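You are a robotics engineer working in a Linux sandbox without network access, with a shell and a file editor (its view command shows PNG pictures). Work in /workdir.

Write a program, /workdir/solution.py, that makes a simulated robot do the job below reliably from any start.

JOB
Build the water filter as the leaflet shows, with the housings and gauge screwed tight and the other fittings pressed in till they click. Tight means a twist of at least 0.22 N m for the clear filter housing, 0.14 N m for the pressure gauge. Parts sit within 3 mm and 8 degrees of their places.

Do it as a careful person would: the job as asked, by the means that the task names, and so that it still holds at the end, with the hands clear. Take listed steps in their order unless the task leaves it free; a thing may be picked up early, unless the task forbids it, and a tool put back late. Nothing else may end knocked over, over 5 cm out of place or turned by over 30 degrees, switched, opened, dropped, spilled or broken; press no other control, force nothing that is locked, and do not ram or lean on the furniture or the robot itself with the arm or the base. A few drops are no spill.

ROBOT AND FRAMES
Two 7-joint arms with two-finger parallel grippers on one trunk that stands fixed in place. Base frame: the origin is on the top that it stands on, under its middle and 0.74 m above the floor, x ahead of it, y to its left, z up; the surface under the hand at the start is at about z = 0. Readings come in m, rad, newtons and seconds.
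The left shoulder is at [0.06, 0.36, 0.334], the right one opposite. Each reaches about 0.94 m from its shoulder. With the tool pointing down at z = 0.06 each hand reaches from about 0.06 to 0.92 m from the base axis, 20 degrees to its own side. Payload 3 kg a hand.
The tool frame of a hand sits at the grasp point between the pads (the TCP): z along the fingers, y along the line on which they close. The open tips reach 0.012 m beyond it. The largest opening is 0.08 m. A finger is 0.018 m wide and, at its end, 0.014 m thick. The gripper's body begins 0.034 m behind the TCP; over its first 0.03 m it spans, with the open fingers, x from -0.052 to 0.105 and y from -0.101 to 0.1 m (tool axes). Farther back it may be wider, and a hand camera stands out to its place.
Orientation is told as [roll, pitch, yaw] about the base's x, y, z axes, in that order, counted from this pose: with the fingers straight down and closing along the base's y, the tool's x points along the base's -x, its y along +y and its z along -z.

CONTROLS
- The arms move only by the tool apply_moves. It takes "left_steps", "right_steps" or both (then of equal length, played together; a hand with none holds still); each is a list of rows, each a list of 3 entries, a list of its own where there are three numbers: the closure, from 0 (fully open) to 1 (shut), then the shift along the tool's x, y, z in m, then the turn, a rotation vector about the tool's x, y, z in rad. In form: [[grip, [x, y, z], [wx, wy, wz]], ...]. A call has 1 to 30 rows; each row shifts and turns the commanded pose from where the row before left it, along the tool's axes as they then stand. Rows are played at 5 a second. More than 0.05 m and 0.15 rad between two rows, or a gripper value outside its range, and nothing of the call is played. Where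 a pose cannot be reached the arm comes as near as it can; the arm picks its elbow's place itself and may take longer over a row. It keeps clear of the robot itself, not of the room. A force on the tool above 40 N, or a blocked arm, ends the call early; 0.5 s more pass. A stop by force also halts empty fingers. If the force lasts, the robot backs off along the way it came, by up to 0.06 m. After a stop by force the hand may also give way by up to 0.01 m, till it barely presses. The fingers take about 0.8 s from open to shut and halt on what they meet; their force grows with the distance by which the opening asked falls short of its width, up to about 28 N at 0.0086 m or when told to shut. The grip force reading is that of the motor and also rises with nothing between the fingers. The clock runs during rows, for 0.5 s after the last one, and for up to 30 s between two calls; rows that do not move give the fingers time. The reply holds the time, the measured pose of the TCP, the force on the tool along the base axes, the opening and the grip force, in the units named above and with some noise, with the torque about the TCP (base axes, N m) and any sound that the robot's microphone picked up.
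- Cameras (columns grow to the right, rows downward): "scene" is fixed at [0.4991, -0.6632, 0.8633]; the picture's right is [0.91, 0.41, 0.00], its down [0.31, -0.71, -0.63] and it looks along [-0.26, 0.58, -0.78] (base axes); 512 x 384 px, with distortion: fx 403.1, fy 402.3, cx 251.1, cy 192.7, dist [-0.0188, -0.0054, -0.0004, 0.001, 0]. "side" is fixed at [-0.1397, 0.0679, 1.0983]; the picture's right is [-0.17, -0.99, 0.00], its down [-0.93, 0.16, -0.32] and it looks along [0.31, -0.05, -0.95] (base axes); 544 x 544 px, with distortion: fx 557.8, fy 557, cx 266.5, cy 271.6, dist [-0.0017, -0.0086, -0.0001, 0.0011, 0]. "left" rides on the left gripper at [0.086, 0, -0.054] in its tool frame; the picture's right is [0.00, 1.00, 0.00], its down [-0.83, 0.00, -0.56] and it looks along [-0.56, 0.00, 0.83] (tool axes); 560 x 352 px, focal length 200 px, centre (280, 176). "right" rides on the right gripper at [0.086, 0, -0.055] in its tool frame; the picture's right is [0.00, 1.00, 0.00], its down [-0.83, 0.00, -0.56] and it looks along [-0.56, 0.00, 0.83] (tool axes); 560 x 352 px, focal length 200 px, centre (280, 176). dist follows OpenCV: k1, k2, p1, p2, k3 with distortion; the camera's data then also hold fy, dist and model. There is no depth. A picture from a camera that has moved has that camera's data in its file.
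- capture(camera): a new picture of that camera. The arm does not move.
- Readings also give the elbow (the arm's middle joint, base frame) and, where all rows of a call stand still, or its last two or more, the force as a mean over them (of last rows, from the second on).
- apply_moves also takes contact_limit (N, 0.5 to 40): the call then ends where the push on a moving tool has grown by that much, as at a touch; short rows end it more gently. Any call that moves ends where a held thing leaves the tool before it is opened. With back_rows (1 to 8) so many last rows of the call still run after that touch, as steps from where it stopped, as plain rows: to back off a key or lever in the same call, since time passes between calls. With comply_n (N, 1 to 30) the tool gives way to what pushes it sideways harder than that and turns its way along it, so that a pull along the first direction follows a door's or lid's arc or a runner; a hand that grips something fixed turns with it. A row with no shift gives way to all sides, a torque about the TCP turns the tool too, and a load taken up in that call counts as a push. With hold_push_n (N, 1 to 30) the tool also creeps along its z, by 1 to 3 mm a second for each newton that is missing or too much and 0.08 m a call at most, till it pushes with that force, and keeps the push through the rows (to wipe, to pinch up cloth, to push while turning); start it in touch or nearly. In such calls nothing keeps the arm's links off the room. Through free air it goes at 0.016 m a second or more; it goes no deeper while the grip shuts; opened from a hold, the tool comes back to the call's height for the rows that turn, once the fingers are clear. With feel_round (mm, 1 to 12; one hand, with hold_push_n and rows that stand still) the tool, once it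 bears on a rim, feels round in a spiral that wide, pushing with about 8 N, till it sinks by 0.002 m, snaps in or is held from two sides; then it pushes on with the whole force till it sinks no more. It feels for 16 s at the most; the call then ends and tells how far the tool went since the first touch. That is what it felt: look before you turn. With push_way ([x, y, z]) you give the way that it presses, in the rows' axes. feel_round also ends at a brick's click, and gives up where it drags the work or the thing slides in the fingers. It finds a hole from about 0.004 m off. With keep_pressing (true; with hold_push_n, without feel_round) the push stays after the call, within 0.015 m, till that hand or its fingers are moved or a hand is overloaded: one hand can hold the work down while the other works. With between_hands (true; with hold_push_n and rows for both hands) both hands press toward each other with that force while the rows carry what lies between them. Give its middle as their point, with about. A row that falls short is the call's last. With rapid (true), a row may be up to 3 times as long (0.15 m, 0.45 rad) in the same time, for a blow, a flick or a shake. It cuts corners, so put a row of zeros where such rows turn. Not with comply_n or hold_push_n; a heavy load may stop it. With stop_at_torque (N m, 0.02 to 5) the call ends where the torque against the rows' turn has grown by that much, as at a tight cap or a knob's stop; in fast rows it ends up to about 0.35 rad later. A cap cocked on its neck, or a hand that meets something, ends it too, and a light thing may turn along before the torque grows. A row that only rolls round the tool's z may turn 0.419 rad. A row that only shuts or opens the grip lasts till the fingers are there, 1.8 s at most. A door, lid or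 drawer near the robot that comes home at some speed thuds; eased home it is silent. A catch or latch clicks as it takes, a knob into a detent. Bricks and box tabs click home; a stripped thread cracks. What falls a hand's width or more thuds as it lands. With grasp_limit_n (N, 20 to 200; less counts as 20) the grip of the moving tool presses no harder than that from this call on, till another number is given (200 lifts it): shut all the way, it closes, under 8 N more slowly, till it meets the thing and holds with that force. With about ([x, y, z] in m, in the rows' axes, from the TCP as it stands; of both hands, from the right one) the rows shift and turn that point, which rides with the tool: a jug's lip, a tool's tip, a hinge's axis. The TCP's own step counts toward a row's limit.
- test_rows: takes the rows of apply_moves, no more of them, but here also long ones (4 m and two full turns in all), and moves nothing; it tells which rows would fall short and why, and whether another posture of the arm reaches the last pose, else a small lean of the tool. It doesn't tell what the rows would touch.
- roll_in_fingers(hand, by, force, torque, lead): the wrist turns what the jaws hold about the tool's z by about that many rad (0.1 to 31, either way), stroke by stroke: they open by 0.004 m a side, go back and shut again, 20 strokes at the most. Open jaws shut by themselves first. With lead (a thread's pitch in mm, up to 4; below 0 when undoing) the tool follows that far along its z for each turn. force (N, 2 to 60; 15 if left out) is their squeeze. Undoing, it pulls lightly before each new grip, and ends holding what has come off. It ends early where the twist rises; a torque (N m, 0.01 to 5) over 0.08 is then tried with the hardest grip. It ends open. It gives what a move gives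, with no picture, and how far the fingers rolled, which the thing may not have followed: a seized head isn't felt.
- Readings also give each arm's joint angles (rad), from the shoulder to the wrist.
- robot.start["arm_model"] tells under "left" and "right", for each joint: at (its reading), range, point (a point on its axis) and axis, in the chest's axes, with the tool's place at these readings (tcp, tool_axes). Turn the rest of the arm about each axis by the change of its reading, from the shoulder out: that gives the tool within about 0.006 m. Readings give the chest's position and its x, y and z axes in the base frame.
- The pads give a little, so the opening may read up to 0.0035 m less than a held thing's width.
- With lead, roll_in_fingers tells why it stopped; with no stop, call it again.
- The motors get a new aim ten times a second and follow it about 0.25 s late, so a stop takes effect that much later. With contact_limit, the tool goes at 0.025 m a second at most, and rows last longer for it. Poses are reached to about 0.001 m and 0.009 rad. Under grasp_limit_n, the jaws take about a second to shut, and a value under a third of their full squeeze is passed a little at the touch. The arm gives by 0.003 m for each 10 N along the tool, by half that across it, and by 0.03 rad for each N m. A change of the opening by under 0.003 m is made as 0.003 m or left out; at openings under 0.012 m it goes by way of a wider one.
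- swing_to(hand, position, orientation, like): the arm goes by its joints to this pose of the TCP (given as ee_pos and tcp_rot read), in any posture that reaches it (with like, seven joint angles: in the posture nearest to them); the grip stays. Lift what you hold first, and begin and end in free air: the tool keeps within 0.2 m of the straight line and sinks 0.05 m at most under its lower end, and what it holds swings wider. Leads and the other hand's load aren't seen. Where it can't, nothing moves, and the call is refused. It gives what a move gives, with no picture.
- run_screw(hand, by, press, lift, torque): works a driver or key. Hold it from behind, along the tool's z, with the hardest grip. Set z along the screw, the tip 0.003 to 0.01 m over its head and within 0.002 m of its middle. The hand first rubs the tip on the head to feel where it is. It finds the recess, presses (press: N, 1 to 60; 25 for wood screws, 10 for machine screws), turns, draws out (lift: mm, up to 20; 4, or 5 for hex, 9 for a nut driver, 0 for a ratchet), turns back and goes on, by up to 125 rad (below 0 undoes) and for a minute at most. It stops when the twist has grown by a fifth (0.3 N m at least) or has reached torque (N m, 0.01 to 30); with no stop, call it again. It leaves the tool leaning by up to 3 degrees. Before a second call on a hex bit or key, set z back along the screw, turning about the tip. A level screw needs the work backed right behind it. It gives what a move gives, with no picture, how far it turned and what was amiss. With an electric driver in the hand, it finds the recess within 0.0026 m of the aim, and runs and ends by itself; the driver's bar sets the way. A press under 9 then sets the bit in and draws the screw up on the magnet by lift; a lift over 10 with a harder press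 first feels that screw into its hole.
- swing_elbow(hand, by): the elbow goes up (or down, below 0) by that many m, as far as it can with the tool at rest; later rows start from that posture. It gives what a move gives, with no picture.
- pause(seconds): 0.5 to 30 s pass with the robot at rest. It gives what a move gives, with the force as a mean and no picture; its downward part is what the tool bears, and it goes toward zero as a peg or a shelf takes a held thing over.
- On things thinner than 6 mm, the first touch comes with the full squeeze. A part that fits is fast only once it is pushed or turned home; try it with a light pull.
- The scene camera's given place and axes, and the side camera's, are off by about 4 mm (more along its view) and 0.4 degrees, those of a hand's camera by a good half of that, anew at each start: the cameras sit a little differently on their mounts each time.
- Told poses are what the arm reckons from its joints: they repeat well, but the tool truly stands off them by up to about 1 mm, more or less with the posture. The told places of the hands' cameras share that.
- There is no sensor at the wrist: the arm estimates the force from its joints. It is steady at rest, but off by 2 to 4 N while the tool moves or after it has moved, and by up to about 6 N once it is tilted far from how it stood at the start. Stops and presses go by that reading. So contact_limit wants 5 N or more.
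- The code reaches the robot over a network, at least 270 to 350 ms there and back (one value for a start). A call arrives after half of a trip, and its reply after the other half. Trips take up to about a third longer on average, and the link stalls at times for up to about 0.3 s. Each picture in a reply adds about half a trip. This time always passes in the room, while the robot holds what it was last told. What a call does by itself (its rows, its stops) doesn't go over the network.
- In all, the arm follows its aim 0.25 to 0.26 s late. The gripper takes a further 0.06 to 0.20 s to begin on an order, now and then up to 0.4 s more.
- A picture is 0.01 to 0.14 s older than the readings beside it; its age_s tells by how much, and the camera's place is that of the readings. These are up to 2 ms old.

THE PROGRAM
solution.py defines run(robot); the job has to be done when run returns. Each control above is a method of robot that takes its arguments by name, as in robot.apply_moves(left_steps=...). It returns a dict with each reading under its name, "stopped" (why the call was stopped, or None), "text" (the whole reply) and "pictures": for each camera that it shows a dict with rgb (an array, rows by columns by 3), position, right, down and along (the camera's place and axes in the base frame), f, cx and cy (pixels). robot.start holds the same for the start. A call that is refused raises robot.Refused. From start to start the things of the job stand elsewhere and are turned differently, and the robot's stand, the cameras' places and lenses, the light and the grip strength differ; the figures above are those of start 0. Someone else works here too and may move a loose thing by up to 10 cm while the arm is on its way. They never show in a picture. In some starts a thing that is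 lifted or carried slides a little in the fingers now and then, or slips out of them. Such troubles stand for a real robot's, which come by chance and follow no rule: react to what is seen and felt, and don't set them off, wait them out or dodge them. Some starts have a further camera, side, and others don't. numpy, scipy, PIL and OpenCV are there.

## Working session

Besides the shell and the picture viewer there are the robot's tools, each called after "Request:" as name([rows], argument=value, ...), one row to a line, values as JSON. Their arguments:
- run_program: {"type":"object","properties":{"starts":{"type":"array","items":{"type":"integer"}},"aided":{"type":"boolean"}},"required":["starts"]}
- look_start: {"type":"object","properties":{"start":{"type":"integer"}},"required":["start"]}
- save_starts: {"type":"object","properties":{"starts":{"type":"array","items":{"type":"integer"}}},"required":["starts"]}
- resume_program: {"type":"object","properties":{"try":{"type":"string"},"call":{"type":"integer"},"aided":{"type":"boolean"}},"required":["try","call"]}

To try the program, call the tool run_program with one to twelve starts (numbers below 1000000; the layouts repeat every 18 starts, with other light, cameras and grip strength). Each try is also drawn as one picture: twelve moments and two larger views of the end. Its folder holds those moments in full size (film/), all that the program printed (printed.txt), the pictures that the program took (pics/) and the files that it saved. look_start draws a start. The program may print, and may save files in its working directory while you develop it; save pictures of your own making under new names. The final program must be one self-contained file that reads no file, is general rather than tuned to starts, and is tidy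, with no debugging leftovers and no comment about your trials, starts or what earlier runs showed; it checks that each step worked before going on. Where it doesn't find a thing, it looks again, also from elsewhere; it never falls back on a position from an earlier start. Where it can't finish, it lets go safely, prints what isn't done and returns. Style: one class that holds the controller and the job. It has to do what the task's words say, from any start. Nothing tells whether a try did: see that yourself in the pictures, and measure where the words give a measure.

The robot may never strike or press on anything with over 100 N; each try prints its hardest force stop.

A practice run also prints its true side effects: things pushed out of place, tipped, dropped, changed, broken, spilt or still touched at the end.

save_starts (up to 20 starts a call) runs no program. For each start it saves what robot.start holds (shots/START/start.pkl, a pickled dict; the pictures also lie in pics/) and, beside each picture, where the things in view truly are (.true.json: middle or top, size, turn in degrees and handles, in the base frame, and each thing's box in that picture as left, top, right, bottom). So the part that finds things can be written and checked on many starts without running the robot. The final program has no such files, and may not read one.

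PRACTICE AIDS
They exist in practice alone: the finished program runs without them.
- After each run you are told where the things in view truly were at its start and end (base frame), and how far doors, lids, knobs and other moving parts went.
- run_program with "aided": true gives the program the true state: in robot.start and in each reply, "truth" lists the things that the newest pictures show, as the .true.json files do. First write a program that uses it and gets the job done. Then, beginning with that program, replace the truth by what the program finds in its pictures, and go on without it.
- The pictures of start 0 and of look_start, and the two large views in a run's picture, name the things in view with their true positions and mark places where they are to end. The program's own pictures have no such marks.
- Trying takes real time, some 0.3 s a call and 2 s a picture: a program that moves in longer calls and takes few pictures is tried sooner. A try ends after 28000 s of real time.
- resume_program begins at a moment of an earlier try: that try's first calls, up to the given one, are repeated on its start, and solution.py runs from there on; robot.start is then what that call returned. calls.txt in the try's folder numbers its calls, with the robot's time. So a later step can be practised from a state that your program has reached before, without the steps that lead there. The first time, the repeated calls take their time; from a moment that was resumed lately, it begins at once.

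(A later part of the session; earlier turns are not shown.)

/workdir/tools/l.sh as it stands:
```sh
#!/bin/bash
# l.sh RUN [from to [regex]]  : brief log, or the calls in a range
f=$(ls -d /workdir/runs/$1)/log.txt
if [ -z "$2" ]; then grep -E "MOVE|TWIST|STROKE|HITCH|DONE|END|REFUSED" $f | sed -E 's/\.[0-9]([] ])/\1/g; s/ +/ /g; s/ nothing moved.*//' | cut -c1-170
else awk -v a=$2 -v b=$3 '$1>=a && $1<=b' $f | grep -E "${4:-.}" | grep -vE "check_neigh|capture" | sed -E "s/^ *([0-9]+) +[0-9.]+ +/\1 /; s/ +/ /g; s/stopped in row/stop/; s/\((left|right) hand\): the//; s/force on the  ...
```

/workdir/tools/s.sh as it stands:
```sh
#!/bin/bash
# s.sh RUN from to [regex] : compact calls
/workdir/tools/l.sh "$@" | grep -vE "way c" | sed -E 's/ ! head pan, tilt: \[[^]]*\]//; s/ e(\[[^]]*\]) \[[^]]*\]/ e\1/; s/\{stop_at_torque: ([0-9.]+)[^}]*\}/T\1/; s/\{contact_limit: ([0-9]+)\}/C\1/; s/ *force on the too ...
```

```bash
cd /workdir; ls runs/019_start10 runs/019_start10/film; tools/s.sh 019_start10 326 375
```

```text
runs/019_start10:
calls.txt
film
film.png
log.txt
pics
printed.txt
replies.pkl
solution.py

runs/019_start10/film:
00_0s.png
01_38s.png
02_106s.png
03_154s.png
04_215s.png
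05_334s.png
06_473s.png
07_733s.png
08_886s.png
09_1038s.png
10_1310s.png
11_1501s.png
326 . r 5 [386.8 17.1 113.0] e[1.1 -0.6 0.1] op 55.4
326 DONE elbow 
326 MOVE gauge left [239.1 -346.6 43.9] tilt30 op58 c1.1 -> left [324.0 -12.6 75.6] tilt30 op58 c1.2 final w40 z36 gc0.5 cpu76 real1505
327 . r 2 [386.2 16.7 172.9] op 55.4
328 . r swing [445.6 -458.0 461.4] op 55.4 dq0.02
329 . l swing [238.4 -346.8 133.9] op 55.0 dq0.04
330 . l 1 [238.8 -346.7 133.9] op 58.2
331 approach gauge s1.18 f0.82 d[-1.4 0.3 0.0] [237.6 -346.3 25.0] err[-0.4 -0.3 0.0] tilt 0.3/0
332 . l 2 [238.4 -347.1 69.5] op 58.2
333 approach gauge s0.48 f0.39 d[-0.0 0.0 0.0] [237.6 -346.3 25.0] err[-75.4 -24.3 0.0] tilt 0.2/180
333 HITCH gauge is not where it was 
334 . l 2 [238.6 -346.0 159.0] op 58.2
335 . l swing [289.3 -235.2 207.6] op 58.2 dq0.07
336 . l 1 [289.0 -235.3 207.8] op 80.0
338 . l swing [324.0 -295.1 221.8] op 80.0 dq0.05
340 . l swing [308.3 -245.9 208.3] op 80.0 dq0.05
341 search gauge s0.39 f0.26 [52.4 -459.9 20.7] err[-260.6 -137.9 -4.3] tilt 101.6/180
342 . l swing [290.8 -149.7 208.1] op 80.0 dq0.07
344 . l swing [168.4 -138.9 208.4] op 80.0 dq0.14
345 search gauge s0.49 f0.56 [-7.6 -435.8 18.0] err[-320.6 -113.8 -7.0] tilt 62.5/180
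346 . l swing [446.2 458.9 462.2] op 80.0 dq0.02
347 . r swing [306.9 -451.3 221.5] op 55.4 dq0.00
348 . r 1 [307.2 -451.2 221.6] op 80.0
350 . r swing [221.4 -600.5 221.7] op 80.0 dq0.04
351 search gauge s0.23 f0.10 [383.7 -649.3 17.2] err[70.7 -327.3 -7.8] tilt 7.3/180
352 . r swing [448.5 -371.4 207.9] op 80.0 dq0.01
354 . r swing [461.3 -149.8 221.1] op 80.0 dq0.15
355 search gauge s0.40 f0.29 [632.1 -428.4 32.4] err[319.1 -106.4 7.4] tilt 24.5/180
356 . r swing [511.7 -414.5 220.9] op 80.0 dq0.25
358 . r swing [389.7 -600.1 208.3] op 80.0 dq0.02
359 search gauge s0.96 f0.62 [313.4 -323.5 25.0] err[0.4 -1.5 -0.0] tilt 175.8/180
359 MOVE gauge left [314.1 -323.6 24.4] tilt15 op56 c0.4 -> left [384.7 295.9 24.4] tilt15 op56 c0.2 w40 z18 gc2.5 cpu111 real1612
360 . r swing [446.7 -458.4 461.3] op 80.0 dq0.01
361 . l swing [313.8 -324.2 114.6] op 80.0 dq0.02
362 . l 1 [314.0 -324.1 114.7] op 56.0
363 approach gauge s1.15 f0.81 d[-0.9 1.5 -0.0] [312.5 -322.1 25.0] err[-0.5 -0.1 -0.0] tilt 179.1/180
364 . l 2 [313.7 -321.8 67.8] op 56.0
365 approach gauge s1.11 f0.78 d[0.4 0.0 0.0] [312.9 -322.0 25.0] err[-0.1 -0.0 0.0] tilt 179.0/180
366 . l 13 C8 [313.7 -322.0 24.2] op 56.0
367 . l 1 [313.7 -321.9 24.1] op 38.4
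368 . l 3 [313.6 -321.9 48.5] op 38.4
369 . l 2 [313.4 -321.8 137.7] op 38.4
370 . l swing [384.4 295.6 144.5] op 38.4 dq0.01
371 prior gauge [383.6 295.7 145.4] err[-0.4 0.7 -0.6] tilt 179.8/180
371 fitted gauge s0.97 f0.66 d[0.3 -0.1 0.1] [383.9 295.7 145.5] err[-0.1 0.7 -0.5] tilt 179.8/180
372 . l 3 [384.5 296.2 37.7] op 38.4
373 prior gauge [384.0 296.3 38.7] err[1.0 0.3 -0.3] tilt 179.8/180
373 fitted gauge s1.00 f0.68 d[-0.1 0.1 -0.3] [383.9 296.3 38.3] err[0.9 0.3 -0.7] tilt 179.7/180
374 . l 5 C8 [384.9 296.1 24.7] op 38.4
375 . l 5 [384.7 296.0 64.4] op 56.3
375 MOVE gauge right [383.8 295.4 22.5] tilt0 op56 c0.2 -> right [204.2 55.4 14.5] tilt0 op56 c0.1 w40 z20 gc2.5 cpu136 real1700
```

View /workdir/start0/pics/000_side.png

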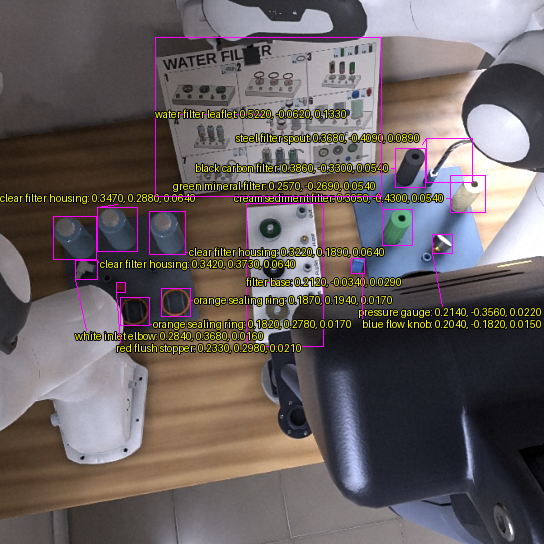

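```bash
cd /workdir; tools/s.sh 019_start11 481 523 | grep -v swing; tools/s.sh 019_start3 440 463 "MOVE|prior|fitted|HITCH|limit" ; tools/s.sh 019_start9 404 424 "MOVE|prior|fitted|HITCH|limit"
```

```text
481 . r 1 [415.0 -38.4 66.2] op 49.9 
481 TWIST 0.71 run3.01
481 DONE gauge run3.01
481 MOVE stopper right [336.4 226.7 35.3] tilt45 op33 c1.2 -> right [359.4 -17.6 61.9] tilt45 op33 c1.1 final w15 z27 gc0.8 cpu101 real2362
482 . r 2 [414.5 -38.6 156.6] op 49.9 
484 . r 1 [336.0 226.8 155.0] op 33.0 
485 approach stopper s1.42 f0.95 d[0.4 0.5 0.0] [336.8 227.3 20.5] err[0.8 0.3 -0.5] tilt 0.4/0
486 . r 3 [336.8 227.1 59.2] op 33.0 
487 approach stopper s1.27 f0.86 d[-0.1 0.0 0.0] [336.6 227.3 20.5] err[0.6 0.3 -0.5] tilt 0.4/0
488 . r 10 C8 [336.6 227.5 35.4] op 33.0 
489 . r 1 [336.7 227.5 35.4] op 14.7 
490 . r 3 [336.6 227.2 59.4] op 14.7 
491 . r 3 [336.5 226.9 179.7] op 14.7 
493 prior stopper [359.2 -17.9 167.2] err[0.2 0.1 0.2] tilt 0.2/0
493 fitted stopper s0.57 f0.42 d[0.0 0.2 0.0] [359.2 -17.6 167.2] err[0.2 0.4 0.2] tilt 0.3/0
493 fitted stopper s1.08 f0.90 d[0.1 0.7 0.3] [359.3 -15.6 166.6] err[0.3 2.4 -0.4] tilt 16.0/0 ALT
493 track base s0.63 f0.77 d[-0.4 -0.1 -0.2] [343.1 -58.7 27.8] err[0.1 -0.7 -1.2] tilt 0.0/0 yaw 158.9/159.0
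493 HITCH stopper needs another stance 
493 MOVE stopper held -> right [359.4 -15.6 62.8] tilt61 op33 c1.9 final w15 z28 gc0.8 cpu101 real2387
495 prior stopper [359.2 -18.1 167.4] err[1.2 1.9 -1.6] tilt 0.2/16
495 fitted stopper s1.04 f0.82 d[0.1 0.3 -0.0] [359.3 -17.8 167.4] err[1.3 2.2 -1.6] tilt 0.1/16
495 track base s0.76 f0.82 d[-0.4 0.4 -0.1] [342.7 -58.3 27.9] err[-0.3 -0.3 -1.1] tilt 0.0/0 yaw 158.9/159.0
496 . r 3 [359.0 -15.5 87.2] op 14.7 
497 prior stopper [358.7 -17.2 71.7] err[0.7 2.8 -2.3] tilt 0.2/16
497 fitted stopper s1.03 f0.90 d[0.0 -0.3 -0.0] [358.7 -17.5 71.7] err[0.7 2.5 -2.3] tilt 0.0/16
497 track base s0.78 f0.84 d[0.3 0.1 -0.4] [343.0 -58.2 27.6] err[0.0 -0.2 -1.4] tilt 0.0/0 yaw 158.9/159.0
498 . r 8 C8 [359.3 -14.8 72.6] e[0.2 0.3 10.0] op 14.7 ! stop 7
499 . r 4 C8 [359.4 -14.8 72.5] e[0.2 0.3 9.9] op 14.7 ! stop 3
500 . r 5 {hold_push_n: 26, feel_round: 4} [361.6 -8.6 65.7] e[2.2 6.2 -6.8] op 14.7 ! the right tool went since the first touch: [0.002, 0.0064, -0.0
501 . r 17 C27 [361.4 -8.5 65.7] e[-0.2 0.1 16.1] op 14.7 ! stop 10
502 . r 3 [361.6 -8.9 82.5] op 14.7 
502 HITCH stopper did not go in 
502 MOVE stopper held -> right [358.6 -15.2 62.6] tilt61 op33 c10.4 final w15 z28 gc0.8 cpu102 real2473
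503 . r 2 [361.7 -9.1 173.1] op 14.7 
505 prior stopper [358.7 -17.4 167.0] err[0.7 3.6 -3.0] tilt 0.0/20
505 fitted stopper s0.98 f0.74 d[0.1 -0.2 -0.0] [358.7 -17.6 167.0] err[0.7 3.4 -3.0] tilt 0.1/20
505 track base s0.76 f0.85 d[0.0 -0.8 -0.2] [343.0 -59.0 27.8] err[0.0 -1.0 -1.2] tilt 0.0/0 yaw 158.9/159.0
506 . r 3 [358.3 -15.1 86.3] op 14.7 
507 prior stopper [358.6 -17.3 70.8] err[0.6 2.7 -3.2] tilt 0.2/20
507 fitted stopper s0.94 f0.74 d[0.1 -0.1 0.0] [358.7 -17.4 70.8] err[0.7 2.6 -3.2] tilt 0.2/20
507 track base s0.79 f0.88 d[0.4 -0.5 -0.5] [343.4 -58.7 27.5] err[0.4 -0.7 -1.5] tilt 0.0/0 yaw 158.9/159.0
508 . r 8 C8 [358.8 -15.5 71.5] e[-0.2 -0.1 8.9] op 14.7 ! stop 7
509 . r 3 C8 [358.8 -15.6 71.5] e[-0.2 -0.2 9.0] op 14.7 ! stop 2
510 . r 5 {hold_push_n: 26, feel_round: 4} [358.4 -9.2 65.1] e[-0.4 6.4 -6.4] op 14.7 ! the right tool went since the first touch: [-0.0003, 0.0063, -
511 . r 16 C27 [358.5 -9.0 65.0] e[0.1 0.2 15.5] op 14.7 ! stop 10
512 . r 4 [358.6 -9.6 83.2] op 14.7 
512 HITCH stopper did not go in 
512 MOVE stopper held -> right [360.2 -15.6 62.5] tilt61 op23 c19.5 final w15 z28 gc0.8 cpu104 real2565
513 . r 2 [358.2 -9.4 173.1] op 14.7 
515 prior stopper [359.7 -18.0 167.2] err[1.7 2.0 -2.8] tilt 0.3/17
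515 fitted stopper s1.05 f0.90 d[0.4 0.7 0.0] [360.0 -17.3 167.2] err[2.0 2.7 -2.8] tilt 0.6/17
515 track base s0.76 f0.84 d[-0.8 0.6 -0.2] [342.6 -58.2 27.8] err[-0.4 -0.2 -1.2] tilt 0.0/0 yaw 158.9/159.0
516 . r 3 [359.0 -15.6 87.6] op 14.7 
517 prior stopper [358.4 -17.1 72.1] err[1.4 2.9 -2.9] tilt 0.3/17
517 fitted stopper s1.04 f0.91 d[-0.0 -0.1 -0.0] [358.4 -17.1 72.1] err[1.4 2.9 -2.9] tilt 0.2/17
517 track base s0.77 f0.85 d[0.3 0.1 -0.5] [342.9 -58.0 27.5] err[-0.1 -0.0 -1.5] tilt 0.0/0 yaw 158.9/159.0
518 . r 8 C8 [359.3 -15.3 71.0] e[0.0 0.1 8.5] op 14.7 ! stop 7
519 . r 3 C8 [359.3 -15.2 71.0] e[0.1 0.2 8.5] op 14.7 ! stop 2
520 . r 5 {hold_push_n: 26, feel_round: 4} [361.5 -11.6 63.9] e[2.2 3.6 -7.1] op 14.7 ! the right tool went since the first touch: [0.0022, 0.0037, -0
521 . r 15 C27 [361.5 -11.6 63.8] e[-0.0 0.0 14.4] op 14.7 ! stop 9
522 . r 7 C9 [361.7 -11.4 64.3] e[0.2 0.2 -6.5] op 14.7 ! stop 4
523 . r 5 [361.1 -12.0 104.3] op 22.7 
523 DONE stopper 
523 MOVE knob right [255.9 -251.7 25.4] tilt30 op47 c1.3 -> right [302.7 4.6 57.4] tilt30 op47 c1.3 final w29 z17 gc0.0 cpu105 real2652
440 MOVE stopper left [394.6 357.6 35.3] tilt45 op33 c1.1 -> left [233.5 58.6 62.6] tilt45 op33 c1.3 final w15 z27 gc1.2 cpu83 real2112
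447 . l 10 C8 [393.2 357.3 35.7] op 32.7 
452 prior stopper [241.2 62.9 227.2] err[0.2 -0.1 1.2] tilt 0.2/0
452 fitted stopper s0.79 f0.71 d[-0.4 -0.1 -0.1] [240.8 62.8 227.2] err[-0.2 -0.2 1.2] tilt 0.3/0
452 fitted stopper s1.00 f0.87 d[0.5 0.2 -0.3] [240.0 62.0 225.2] err[-1.0 -1.0 -0.8] tilt 3.0/0 ALT
454 prior stopper [242.7 63.8 72.0] err[0.7 -0.2 2.0] tilt 0.2/0
454 fitted stopper s0.73 f0.57 d[-0.3 -0.2 0.0] [242.4 63.6 72.0] err[0.4 -0.4 2.0] tilt 0.0/0
454 fitted stopper s1.02 f0.87 d[-0.2 -0.3 -0.0] [241.0 62.6 67.2] err[-1.0 -1.4 -2.8] tilt 3.8/0 ALT
454 HITCH stopper needs another stance 
454 MOVE stopper held -> left [233.5 62.1 63.3] tilt52 op33 c2.3 final w15 z28 gc1.2 cpu84 real2150
457 prior stopper [242.0 64.5 167.2] err[-2.0 -0.5 -0.8] tilt 0.2/7
457 fitted stopper s1.04 f0.89 d[0.1 -0.0 -0.0] [242.1 64.4 167.2] err[-1.9 -0.6 -0.8] tilt 0.2/7
457 fitted stopper s1.11 f0.95 d[-0.2 -0.4 -0.1] [241.8 64.1 165.2] err[-2.2 -0.9 -2.8] tilt 2.2/7 ALT
459 prior stopper [241.3 64.6 72.0] err[-1.7 -0.4 -1.0] tilt 0.2/7
459 fitted stopper s1.04 f0.92 d[0.0 -0.0 -0.0] [241.3 64.6 71.9] err[-1.7 -0.4 -1.1] tilt 0.2/7
460 . l 8 C8 [233.3 60.9 74.2] e[0.1 -1.2 10.5] op 14.4 ! stop 7
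461 . l 4 C8 [233.3 61.1 74.2] e[0.1 -1.0 10.5] op 14.4 ! stop 2
463 MOVE knob left [255.4 -133.0 25.4] tilt30 op47 c0.9 -> left [250.7 5.1 58.1] tilt30 op47 c1.4 final w29 z17 gc0.0 cpu85 real2204
404 MOVE stopper right [303.1 224.6 38.8] tilt45 op33 c1.2 -> right [249.0 52.6 62.3] tilt45 op33 c1.4 final w15 z27 gc1.2 cpu83 real2136
411 . r 10 C8 [305.9 226.5 39.4] op 32.9 
416 prior stopper [249.2 42.3 166.4] err[0.2 0.3 -0.6] tilt 0.1/1
416 fitted stopper s0.86 f0.72 d[-0.1 0.3 -0.0] [249.1 42.6 166.4] err[0.1 0.6 -0.6] tilt 0.2/1
416 fitted stopper s1.03 f0.90 d[0.0 0.7 0.0] [249.2 45.3 161.4] err[0.2 3.3 -5.6] tilt 6.5/1 ALT
416 HITCH stopper needs another stance 
416 MOVE stopper held -> right [247.3 51.7 67.4] tilt52 op33 c2.4 final w15 z32 gc1.2 cpu84 real2163
418 prior stopper [247.1 43.2 167.6] err[0.1 2.2 -6.4] tilt 0.3/7
418 fitted stopper s0.97 f0.85 d[-0.0 0.0 -0.0] [247.1 43.3 167.6] err[0.1 2.3 -6.4] tilt 0.3/7
420 prior stopper [247.2 43.2 72.7] err[0.2 2.2 -5.3] tilt 0.3/7
420 fitted stopper s0.89 f0.74 d[-0.0 -0.2 0.0] [247.2 43.0 72.7] err[0.2 2.0 -5.3] tilt 0.2/7
420 fitted stopper s1.05 f0.91 d[-0.2 -0.1 0.4] [247.0 41.5 74.6] err[0.0 0.5 -3.4] tilt 5.4/7 ALT
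421 . r 8 C8 [247.0 52.6 67.2] e[-0.0 1.0 0.1] op 14.3 
422 . r 14 C27 [246.5 52.0 61.0] e[-0.5 0.4 6.9] F [-6.3, -2.0, 20.3] op 14.3 ! heard: snap
424 MOVE knob left [175.4 -257.0 25.7] tilt38 op47 c2.2 -> left [378.0 242.0 29.8] tilt60 op47 c8.9 w29 z22 gc1.6 cpu88 real2212
```

```bash
cd /workdir/tools; export OMP_NUM_THREADS=1; cat held.py; cat t_held.sh; cat ../src/30_vision.py; python held.py 019_start11 493 497
```

```text
"""held.py RUN call : overlays of prior and fit of the held part at that capture"""
import sys; from snap import *; from lib import *
run=sys.argv[1]; ims=[]; d,R=replies(run)
for call in map(int,sys.argv[2:]):
    b=get(run,call-1); arm=[a for a in b.arms if a.part][0]; r=dec(R[call][2]); pic=r['pictures'][arm.name]
    v=read_view(pic,arm.mount,b.tool(arm),float(b.read(arm,'opening'))); v.raw=pic['rgb']; k=arm.part.kind
    prior=v.tool@inverse(arm.grip.pose); f=refit_held(k,prior,v,b.dice); print([t for t in r['truth'] if k in t['name']],middle_of(f),carry(prior,f.shape.middle))
    ims+=[crop(v,middle_of(f),1.4*f.shape.reach,450,[(f.shape,p)]) for p in (prior,f.pose)]
mont(ims,'/tmp/p.png',4)
cd /workdir/tools; export OMP_NUM_THREADS=1
python t_held.py /tmp/h1.pkl ${1:-018_start1 018_start7 018_start2 018_start16} & python t_held.py /tmp/h2.pkl ${2:-018_start12 018_start13 018_start8 018_start15}; wait
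python - <<'F'
import pickle,numpy as np
np.set_printoptions(suppress=True,precision=1,linewidth=200)
O=pickle.load(open('/tmp/h1.pkl','rb'))+pickle.load(open('/tmp/h2.pkl','rb')); n=np.linalg.norm
for o in O: o['k']='cart' if o['kind'] in('cream','black','green') else o['kind']
for k in sorted({o['k'] for o in O}):
    A=[o for o in O if o['k']==k and n(o['prior'])<4.5 and not o['fake']]; B=[o for o in O if o['k']==k and (o['fake'] or n(o['prior'])>=4.5)]
    p=lambda L,f,q:np.percentile([f(o) for o in L],q) if L else ''
    print(k,len(A),'xy prior',p(A,lambda o:n(o['prior'][:2]),[50,90,100]),'fit',p(A,lambda o:n(o['err'][:2]),[50,90,100]),'z',p(A,lambda o:o['err'][2],[0,50,100]),'kept',p(A,lambda o:100*o['kept'],[0,50]),'gain',p(A,lambda o:100*(o['slid']-o['kept']),[50,90,100]))
    print('     slid',len(B),'xy',p(B,lambda o:n(o['err'][:2]),[50,90,100]),'z',p(B,lambda o:abs(o['err'][2]),[50,90,100]),'kept',p(B,lambda o:100*o['kept'],[50,100]),'gain',p([o for o in B if n(o['ekept'])>3],lambda o:100*(o['slid']-o['kept']),[0,10,50]))
F


# --------------------------------------------------------- pictures, edges

def camera_pose(view):
    """Where a picture was taken from: the told pose with the camera's found mounting error."""
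    return view.told @ view.mount.error


def project(view, points):
    seen = local(camera_pose(view), points)
    return seen[..., :2] / np.maximum(seen[..., 2:], 1e-3) * view.focal + view.centre


def lens_of(view):
    return np.array([[view.focal, 0, view.centre[0]], [0, view.focal, view.centre[1]], [0, 0, 1]])


def sample(image, pixels):
    pixels = np.asarray(pixels, np.float32)
    grid = pixels.reshape(len(pixels), -1, 2)
    values = cv2.remap(image, grid, None, cv2.INTER_LINEAR, borderMode=cv2.BORDER_CONSTANT)
    return values.reshape(pixels.shape[:-1] + image.shape[2:])


def in_sight(view, points, screens=()):
    """Which points lie in the picture, not behind the fingers or the given things."""
    shown = sample(view.free, project(view, points)) > 0.99
    eye = camera_pose(view)[:3, 3]
    for shape, pose in ((thing.shape, thing.pose) for thing in screens):
        rays, to_middle = points[shown] - eye, carry(pose, shape.middle) - eye
        along = np.clip(rays @ to_middle / np.sum(rays ** 2, 1), 0, 1)
        if len(rays) and np.linalg.norm(rays * along[:, None] - to_middle, axis=1).min() < shape.reach:
            shown[shown] = cast(shape, local(pose, eye), rays @ pose[:3, :3], 0.5 * MM).min(1) > 0.985
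    return shown


def trace(view, shape, pose, screens=()):
    """The shown outline of a shape: its points, their pixels, and the outline's normals in the picture."""
    points, tangents, shown = outline(shape, local(pose, camera_pose(view)[:3, 3]))
    points, tangents = carry(pose, points[shown]), tangents[shown] @ pose[:3, :3].T
    if len(points):
        shown = in_sight(view, points, screens)
        points, tangents = points[shown], tangents[shown]
    pixels = project(view, points)
    run = project(view, points + 1e-4 * tangents) - pixels
    return points, pixels, run[:, ::-1] * (1, -1) / (np.linalg.norm(run, axis=1, keepdims=True) + 1e-12)


def find_edges(view, pixels, normals, spread):
    """Offsets in pixels to the likeliest edge along each normal, and how clear that edge is (0 to 1)."""
    steps = np.arange(-math.ceil(5 * spread) - 3, math.ceil(5 * spread) + 4) * 0.5
    line = pixels[:, None] + steps[None, :, None] * normals[:, None]
    slope_x, slope_y = sample(view.slope_x, line), sample(view.slope_y, line)
    nx, ny = normals[:, None, :1], normals[:, None, 1:]
    across = np.linalg.norm(slope_x * nx + slope_y * ny, axis=2)
    along = np.linalg.norm(slope_y * nx - slope_x * ny, axis=2)
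    before, here, after = across[:, :-2], across[:, 1:-1], across[:, 2:]
    faint = sample(view.faint, pixels)[:, None]
    clear = here ** 2 / (here ** 2 + faint ** 2 + 4 * along[:, 1:-1] ** 2) * ((here >= before) & (here > after))
    best = np.argmax(clear * here ** 0.3 * np.exp(-0.5 * (steps[1:-1] / spread) ** 2), axis=1)
    pick = np.arange(len(pixels)), best
    shift = 0.25 * (before[pick] - after[pick]) / np.minimum(before[pick] - 2 * here[pick] + after[pick], -1e-9)
    return steps[1:-1][best] + np.clip(shift, -0.25, 0.25), clear[pick]


def pixel_rates(view, points, normals):
    """How far outline points move along their normals, in pixels, for each metre that they are shifted."""
    camera = camera_pose(view)
    seen = local(camera, points)
    depth = seen[:, 2:]
    rates = np.hstack([normals, -np.sum(normals * seen[:, :2], 1, keepdims=True) / depth]) * view.focal / depth
    return rates @ camera[:3, :3].T


def make_view(picture, mount, tool, opening):
    """A hand camera's picture with its slopes and the mask of what the gripper leaves free."""
    axes = Rotation.from_matrix(np.column_stack([picture[k] for k in ("right", "down", "along")])).as_matrix()
    rgb = np.asarray(picture["rgb"], np.float32)
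    smooth = cv2.GaussianBlur(rgb, (0, 0), 0.7)
    view = Record(told=frame(picture["position"], axes), mount=mount, tool=tool, opening=opening, rgb=smooth,
                  focal=picture["f"], centre=np.array([picture["cx"], picture["cy"]]) - 0.5, maps={},
                  slope_x=cv2.Scharr(smooth, -1, 1, 0) / 32, slope_y=cv2.Scharr(smooth, -1, 0, 1) / 32)
    grain = np.percentile(np.linalg.norm(view.slope_x, axis=2), 30)
    view.faint = (2.0 * grain + 0.3 + 0.012 * cv2.GaussianBlur(rgb.mean(2), (0, 0), 3)).astype(np.float32)
    free = np.ones(rgb.shape[:2], np.uint8)
    for box in finger_blocks(opening) + PALM:
        pixels = project(view, carry(tool @ box.pose, CORNERS * box.half))
        cv2.fillConvexPoly(free, cv2.convexHull(np.clip(pixels, -4000, 4000).astype(np.int32)), 0)
    free = cv2.erode(free, np.ones((2 * mount.doubt + 1,) * 2, np.uint8))
    free[:3] = free[-3:] = free[:, :3] = free[:, -3:] = 0
    view.free = free.astype(np.float32)
    return view
replayed to 493 ['advance', 'put', 'line_up', 'look', 'snapshot', 'call']
[{'name': 'red flush stopper', 'centre': [0.359, -0.018, 0.167], 'size': [0.016, 0.016, 0.026], 'yaw': 136.0, 'tilt': 0, 'foot_top_z': [0.154, 0.18]}] [ 0.4 -0.   0.2] [ 0.4 -0.   0.2]
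replayed to 497 ['advance', 'put', 'line_up', 'look', 'snapshot', 'call']
[{'name': 'red flush stopper', 'centre': [0.358, -0.02, 0.074], 'size': [0.016, 0.016, 0.026], 'yaw': 122.0, 'tilt': 16, 'foot_top_z': [0.058, 0.089]}] [ 0.4 -0.   0.1] [ 0.4 -0.   0.1]
```

View /tmp/p.png

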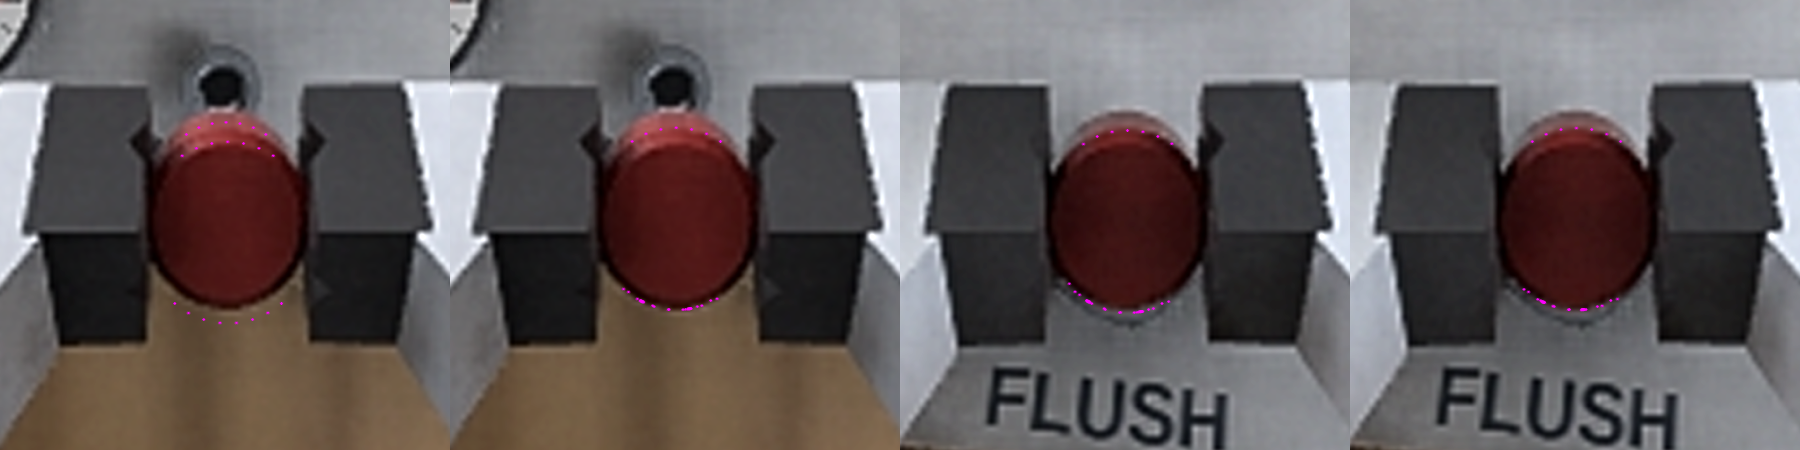

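```bash
cd /workdir/tools; cat t_held.py replay.py; sed -n 1,200p ../src/34_search.py
```

```text
"""offline test of refit_held: real cases (first prior of each carry) and made-up slides"""
import sys
from lib import *
import fits, lib
np.set_printoptions(suppress=True,precision=1,linewidth=200)
rec=[]; f0=lib.refit
def spy(*a,**k): t=f0(*a,**k); rec.append(t); return t
lib.refit=spy
dice=np.random.default_rng(0); out=[]
for run in sys.argv[2:]:
    grip=None; last=None
    for c in fits.cases([run],who='line_up'):
        v=c.views[0]; sh=SHAPES[c.kind]
        if not c.true: continue
        if last is None or last.kind!=c.kind or c.call-last.call>14 or abs(last.views[0].opening-v.opening)>0.002: grip=inverse(c.pose)@v.tool; n=0
        last=c; n+=1
        if n>(4 if c.kind in PORTS else 2): continue
        pose=v.tool@inverse(grip)
        true=np.array(c.true['centre'])-(pose[:3,:3]@np.array([1.7,0,3.3])*MM if c.kind=='spout' else 0)
        for fake in (0,1):
            if fake and (c.kind=='ring' or length(carry(pose,sh.middle)-true)>0.005): continue
            d=dice.uniform(0.004,0.01 if sh.reach<0.04 else 0.025)*fake
            P=shifted(pose,d*Z); rec.clear(); t=refit_held(c.kind,P,v,dice)
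            out.append(dict(run=run,call=c.call,kind=c.kind,fake=d,prior=(carry(P,sh.middle)-true)*1e3,err=(middle_of(t)-true)*1e3,kept=max(r.score for r in rec[:-3]),slid=max(r.score for r in rec[-3:]),took=t is not rec[0],
                 ekept=(middle_of(rec[0])-true)*1e3,eslid=(middle_of(max(rec,key=lambda r:r.score-9*(r is rec[0])))-true)*1e3,tilt=(angle_between(t.pose[:3,2],Z)/DEG,c.true['tilt'])))
pickle.dump(out,open(sys.argv[1],'wb'))
"""replay.py RUN [src]: feeds a run's recorded replies to its solution (or to the current src); stops when calls differ"""
import sys,glob,pickle,cv2,numpy as np
class Done(BaseException): pass
def replies(run):
    import os; os.environ["START"]=run.split("start")[-1]
    d=glob.glob(f'/workdir/runs/{run}')[0]; out=[]
    with open(d+'/replies.pkl','rb') as f:
        try:
            while 1: out.append(pickle.load(f))
        except EOFError: pass
    return d,out
def dec(r): return {**r,'pictures':{c:{**p,'rgb':cv2.imdecode(p['rgb'],1)} for c,p in r['pictures'].items()}}
class Fake:
    class Refused(Exception): pass
    def __init__(s,R,upto=1e9): s.R=R; s.k=0; s.start=dec(R[0][2]); s.upto=upto
    def __getattr__(s,name):
        def call(**k):
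            s.k+=1
            if s.k>=len(s.R) or s.k>s.upto or s.R[s.k][0]!=name: raise Done(s.k)
            r=s.R[s.k][2]
            if isinstance(r,str): raise s.Refused(r)
            return dec(r)
        return call
def replay(run,upto=1e9,current=False):
    d,R=replies(run); G={'__name__':'sol'}
    if current:
        for f in sorted(glob.glob('/workdir/src/[1-9]*.py')): exec(compile(open(f).read(),f,'exec'),G)
    else: exec(compile(open(d+'/solution.py').read(),d+'/solution.py','exec'),G)
    try: G['run'](Fake(R,upto),False)
    except Done as e:
        tb=e.__traceback__; G['L']={}
        while tb: G['L'][tb.tb_frame.f_code.co_name]=tb.tb_frame.f_locals; tb=tb.tb_next
    return G


# --------------------------------------------------------- finding things

CLEAR_SCORE = {"base": 1.5, "leaflet": 1.6, "grey board": 1.3, "blue board": 1.45, "spout": 1.45, "elbow": 1.5}
PLAIN = ("white", "steel", "black")
MOUNT_DOUBT = (0.003, 0.003)


def grain_map(view):
    """How strongly, and along which doubled angle, edges run near each pixel."""
    xx, yy, xy = (cv2.transform(a * b, np.ones((1, 3))) for a, b in
                  ((view.slope_x, view.slope_x), (view.slope_y, view.slope_y), (view.slope_x, view.slope_y)))
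    scale = view.free / (1.3 * cv2.GaussianBlur(xx + yy, (0, 0), 2.5) + 2 * view.faint ** 2)
    return cv2.GaussianBlur(cv2.merge([(yy - xx) * scale, -2 * xy * scale]), (0, 0), 1.2)


def read_view(picture, mount, tool, opening):
    view = make_view(picture, mount, tool, opening)
    view.tones, view.grain = tone_map(view), grain_map(view)
    return view


@functools.lru_cache(None)
def probes(kind):
    """A few points of a thing's faces, edges and axes, enough to rate many poses quickly."""
    shape = SHAPES[kind]
    faces = skin(shape, 400)
    colours, picks, weights = np.array(faces.colours), [], []
    for colour in sorted(set(faces.colours) - {None}):
        own = np.flatnonzero(colours == colour)
        share = len(own) / len(colours)
        chosen = own[np.unique(np.linspace(0, len(own) - 1, 8 + int(90 * share)).astype(int))]
        picks += list(chosen)
        weights += [(share + 0.18) / len(chosen)] * len(chosen)
    main = "white" if kind == "gauge" else max(set(colours[picks]), key=list(colours).count)
    stride = 1 + (len(shape.points) + 2 * len(shape.side_rod)) // 110
    rims, side_rod = shape.points[::stride], shape.side_rod[::stride]
    ways = np.array([way for way in itertools.product((-1, 0, 1), repeat=3) if any(way)])
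    open_to = np.array([cast(shape, shape.middle + way, rims - shape.middle - way, 0.15 * MM).min(1) > 1 for way in ways])
    return Record(points=faces.points[picks], normals=faces.normals[picks], weights=np.array(weights) / sum(weights),
                  colours=colours[picks], main_colour=main, hull=np.vstack([faces.points[::4], rims]), rims=rims,
                  rim_ways=shape.tangents[::stride], ways=ways / np.linalg.norm(ways, axis=1)[:, None], open_to=open_to,
                  spine=shape.start[side_rod] + shape.axis[side_rod] * shape.side_height[::stride, None], side_rod=side_rod)


def rate_poses(kind, poses, views):
    """How well the colours and edges of the views agree with the thing at each pose; about 1 at best."""
    shape, probe = SHAPES[kind], probes(kind)
    total, weight = np.zeros(len(poses)), np.full(len(poses), 1e-6)
    tangents = np.float32(np.vstack([probe.rim_ways] + [shape.axis[probe.side_rod]] * 2).T)
    for view in views:
        height, width = view.tones.shape
        seen = inverse(camera_pose(view))[:3] @ poses
        eyes = np.float32(-np.einsum("nij,ni->nj", seen[:, :, :3], seen[:, :, 3]))
        turns, shifts = np.split(np.float32(lens_of(view) @ seen), [3], axis=2)

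        def places(points):
            x, y, z = (turns @ np.float32(points) + shifts).transpose(1, 0, 2)
            x, y = x / np.maximum(z, 1e-3), y / np.maximum(z, 1e-3)
            return x, y, np.int32(y.clip(0, height - 1) + 0.5) * width + np.int32(x.clip(0, width - 1) + 0.5)

        tones = view.tones.ravel()[places(probe.points.T)[2]]
        facing = np.maximum(eyes @ probe.normals.T - np.sum(probe.points * probe.normals, 1), 0) * probe.weights
        match = np.empty(tones.shape, np.float32)
        for colour in set(probe.colours):
            match[:, probe.colours == colour] = TONE_TABLE[colour][tones[:, probe.colours == colour]]
        shown = facing * (tones != UNSEEN) / (facing.sum(1, keepdims=True) + 1e-9)

        across = np.cross(shape.axis, eyes[:, None] - shape.start)
        across = (across * (shape.radius / (np.linalg.norm(across, axis=2) + 1e-9))[..., None])[:, probe.side_rod]
        edges = np.concatenate([np.broadcast_to(probe.rims, (len(poses),) + probe.rims.shape),
                                probe.spine + across, probe.spine - across], 1)
        x, y, index = places(edges.transpose(0, 2, 1))
        dx, dy, dz = (turns @ tangents).transpose(1, 0, 2)
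        dx, dy = dx - x * dz, dy - y * dz
        run = np.hypot(dx, dy) + 1e-9
        grain = view.grain.reshape(-1, 2)[index]
        along = (grain[..., 0] * (dx * dx - dy * dy) + grain[..., 1] * 2 * dx * dy) / run ** 2
        run[:, :len(probe.rims)] *= probe.open_to[np.argmax((eyes - shape.middle) @ probe.ways.T, 1)]

        nearness = 1 / np.linalg.norm(eyes - shape.middle, axis=1).clip(0.15) ** 2
        total += nearness * (0.5 * np.sum(shown * match, 1) + np.sum(run * along, 1) / run.sum(1))
        weight += nearness * (0.1 + 0.9 * shown.sum(1))
    return total / weight


def floor_under(points, things):
    """The height of the base's deck for points over it, else that of the table."""
    bases = [thing for thing in things if thing.kind == "base"]
    return DECK * MM * (room_round(bases, points * (1, 1, 0) + 0.02 * Z, 0.005) < 0.005)


def twins_of(kind, things):
    """The middles of the known things that could be taken for one of this kind."""
    return [middle_of(thing) for thing in things if thing.kind == kind or {thing.kind, kind} == set(SOCKETS)]


def patches(kind, views, low, high, others):
    """Yields clusters of points at which the views agree on the thing's main colour, the likeliest first."""
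    reach, colour = SHAPES[kind].reach, probes(kind).main_colour
    step, top = max(0.003, reach / 15), 1.6 * min(reach, 0.06)
    heights = np.arange(0.005, top + DECK * MM * (kind not in FURNITURE), top / 8)
    columns, rows = np.int32((np.subtract(high, low)[:2]) / step) + 1
    spots = np.stack(np.meshgrid(low[0] + step * np.arange(columns), low[1] + step * np.arange(rows), heights), -1)
    bulky = ("housing", "leaflet", *COLLARS) + ("base",) * (colour in PLAIN)
    hulls = [carry(thing.pose, probes(thing.kind).hull) for thing in others if thing.kind in bulky]
    tally = np.zeros((rows, columns, len(heights), 2), np.float32)
    for view in views:
        bare = view.free.copy()
        for corners in hulls:
            corners = corners[local(camera_pose(view), corners)[:, 2] > 0.03]
            if len(corners):
                cv2.fillConvexPoly(bare, cv2.convexHull(np.int32(project(view, corners))), 0)
        camera = lens_of(view) @ inverse(camera_pose(view))[:3]
        image = cv2.merge([TONE_TABLE[colour][view.tones] * bare, bare])
        for k, height in enumerate(heights):
            plane = camera @ np.array([[step, 0, low[0]], [0, step, low[1]], [0, 0, height], [0, 0, 1]])
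            tally[:, :, k] += cv2.warpPerspective(image, plane, (columns, rows), flags=cv2.WARP_INVERSE_MAP | cv2.INTER_LINEAR)
    votes = (tally[..., 0] / (tally[..., 1] + 0.5)) ** 2
    likely = votes > 0.05
    votes[likely] *= room_round([t for t in others if "board" not in t.kind], spots[likely]) > 0.004
    votes[likely] *= spots[likely][:, 2] < floor_under(spots[likely], others) + top
    for twin in twins_of(kind, others):
        votes *= np.linalg.norm(spots[..., :2] - twin[:2], axis=3) > (0.14 if kind in SOCKETS else 0.04)
    wider = cv2.getStructuringElement(cv2.MORPH_ELLIPSE, (2 * int(1.1 * reach / step) + 1,) * 2)
    peaks = cv2.morphologyEx(cv2.GaussianBlur(votes, (0, 0), 0.25 * reach / step), cv2.MORPH_TOPHAT, wider).max(2)
    while peaks.max() > 0.005:
        away = np.linalg.norm(spots[..., 0, :2] - spots[np.unravel_index(peaks.argmax(), peaks.shape)][0, :2], axis=2)
        peaks[away < reach] = 0
        yield spots[away < 0.8 * reach].reshape(-1, 3), votes[away < 0.8 * reach].ravel().astype(float) ** 2 + 1e-9


def scatter(kind, spots, votes, count, others, dice):
    """Random poses of a thing at rest that pass through the spots."""
    probe = probes(kind)
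    yaw, spin = dice.uniform(-math.pi, math.pi, (2, count))
    draw = dice.random(count) * (kind not in FURNITURE)
    tilt = np.where(draw < 0.25, 0, np.where(draw < 0.65, math.pi / 2, np.arccos(dice.uniform(-1, 1, count))))
    spin = np.where(draw < 0.65, np.sign(spin) * tilt, spin)
    yaw = yaw / 5 - math.pi / 2 if kind in FURNITURE and kind != "base" else yaw
    poses = np.tile(np.eye(4), (count, 1, 1))
    poses[:, :3, :3] = Rotation.from_euler("ZYZ", np.column_stack([yaw, tilt, spin])).as_matrix()
    anchors = dice.choice(probe.points[probe.colours == probe.main_colour], (12, count)).mean(0)
    through = dice.choice(spots, (12, count), p=votes / votes.sum()).mean(0)
    poses[:, :3, 3] = through - np.einsum("nij,nj->ni", poses[:, :3, :3], anchors)
    poses[:, 2, 3] += floor_under(through, others) + dice.uniform(0, 0.016, count) - foot_of(kind, poses)
    poses[:, 2, 3] *= kind not in FURNITURE
    return poses


def foot_of(kind, poses):
    return (poses[..., 2, :3] @ probes(kind).hull.T).min(-1) + poses[..., 2, 3]


def landmarks(kind, poses):
    """Points of a thing that tell its poses apart, whatever its turn about a round axis."""
    shape = SHAPES[kind]
    ways = [Z, -Z] + [X] * (kind not in ROUND)
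    return (poses[:, :3, :3] @ (shape.middle + 0.7 * shape.reach * np.array(ways)).T + poses[:, :3, 3:]).reshape(len(poses), -1)


def climb(kind, poses, rate, dice, keep=15, rounds=11):
    """Improves the best of the poses by ever smaller random steps. Gives a few unlike ones, the best first."""
    shape, flat = SHAPES[kind], kind in FURNITURE
    scores = rate(poses)
    for stage in np.linspace(0, 1, rounds):
        marks, open_scores, best = landmarks(kind, poses), scores.copy(), []
        while len(best) < keep * 0.2 ** stage and np.isfinite(open_scores.max()):
            best.append(open_scores.argmax())
            open_scores[np.linalg.norm(marks - marks[best[-1]], axis=1) < 0.6 * shape.reach] = -np.inf
        poses, scores = poses[best], scores[best]
        if stage == 1:
            return poses
        young = np.repeat(poses, 14 * keep // max(len(poses), keep // 3), 0)
        steps = 0.25 * 0.25 ** stage * dice.standard_t(3, (len(young), 6)) * (dice.random((len(young), 6)) < 0.6)
        steps *= (0.08, 0.08, 0, 0, 0, 0.5) if flat else np.append(shape.half.clip(0.012, 0.04), (1.3, 1.3, 1.3))
        change = np.tile(np.eye(4), (len(young), 1, 1))
        change[:, :3, :3] = Rotation.from_rotvec(steps[:, 3:]).as_matrix()
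        pivots = dice.choice(probes(kind).points, (2, len(young))).mean(0)
        change[:, :3, 3] = steps[:, :3] + pivots - np.einsum("nij,nj->ni", change[:, :3, :3], pivots)
        young = young @ change
        poses, scores = np.concatenate([poses, young]), np.concatenate([scores, rate(young)])


def leeway(shift, spin, axes=np.eye(3)):
    """How far a pose may be off: metres along and radians about the given axes."""
    return np.kron(np.eye(2), axes) * np.concatenate([np.ones(3) * shift, np.ones(3) * spin])


def refine(sightings, spreads=(2.5, 2, 1.5, 1, 1), mounts=()):
    """Moves things, and camera mounts, within their leeway till their outlines lie on the pictures' edges.

    A sighting is a view and a thing with shape, pose, leeway and screens. Each thing is also given
    `fit`, the share of its outline that lies on an edge, and `shown`, the length of that outline.
    """
    things = list({id(thing): thing for _, thing in sightings}.values())
    columns = {id(item): 6 * k + np.arange(6) for k, item in enumerate(things + list(mounts))}
    moved = np.zeros(6 * len(columns))
    for spread in spreads:
```

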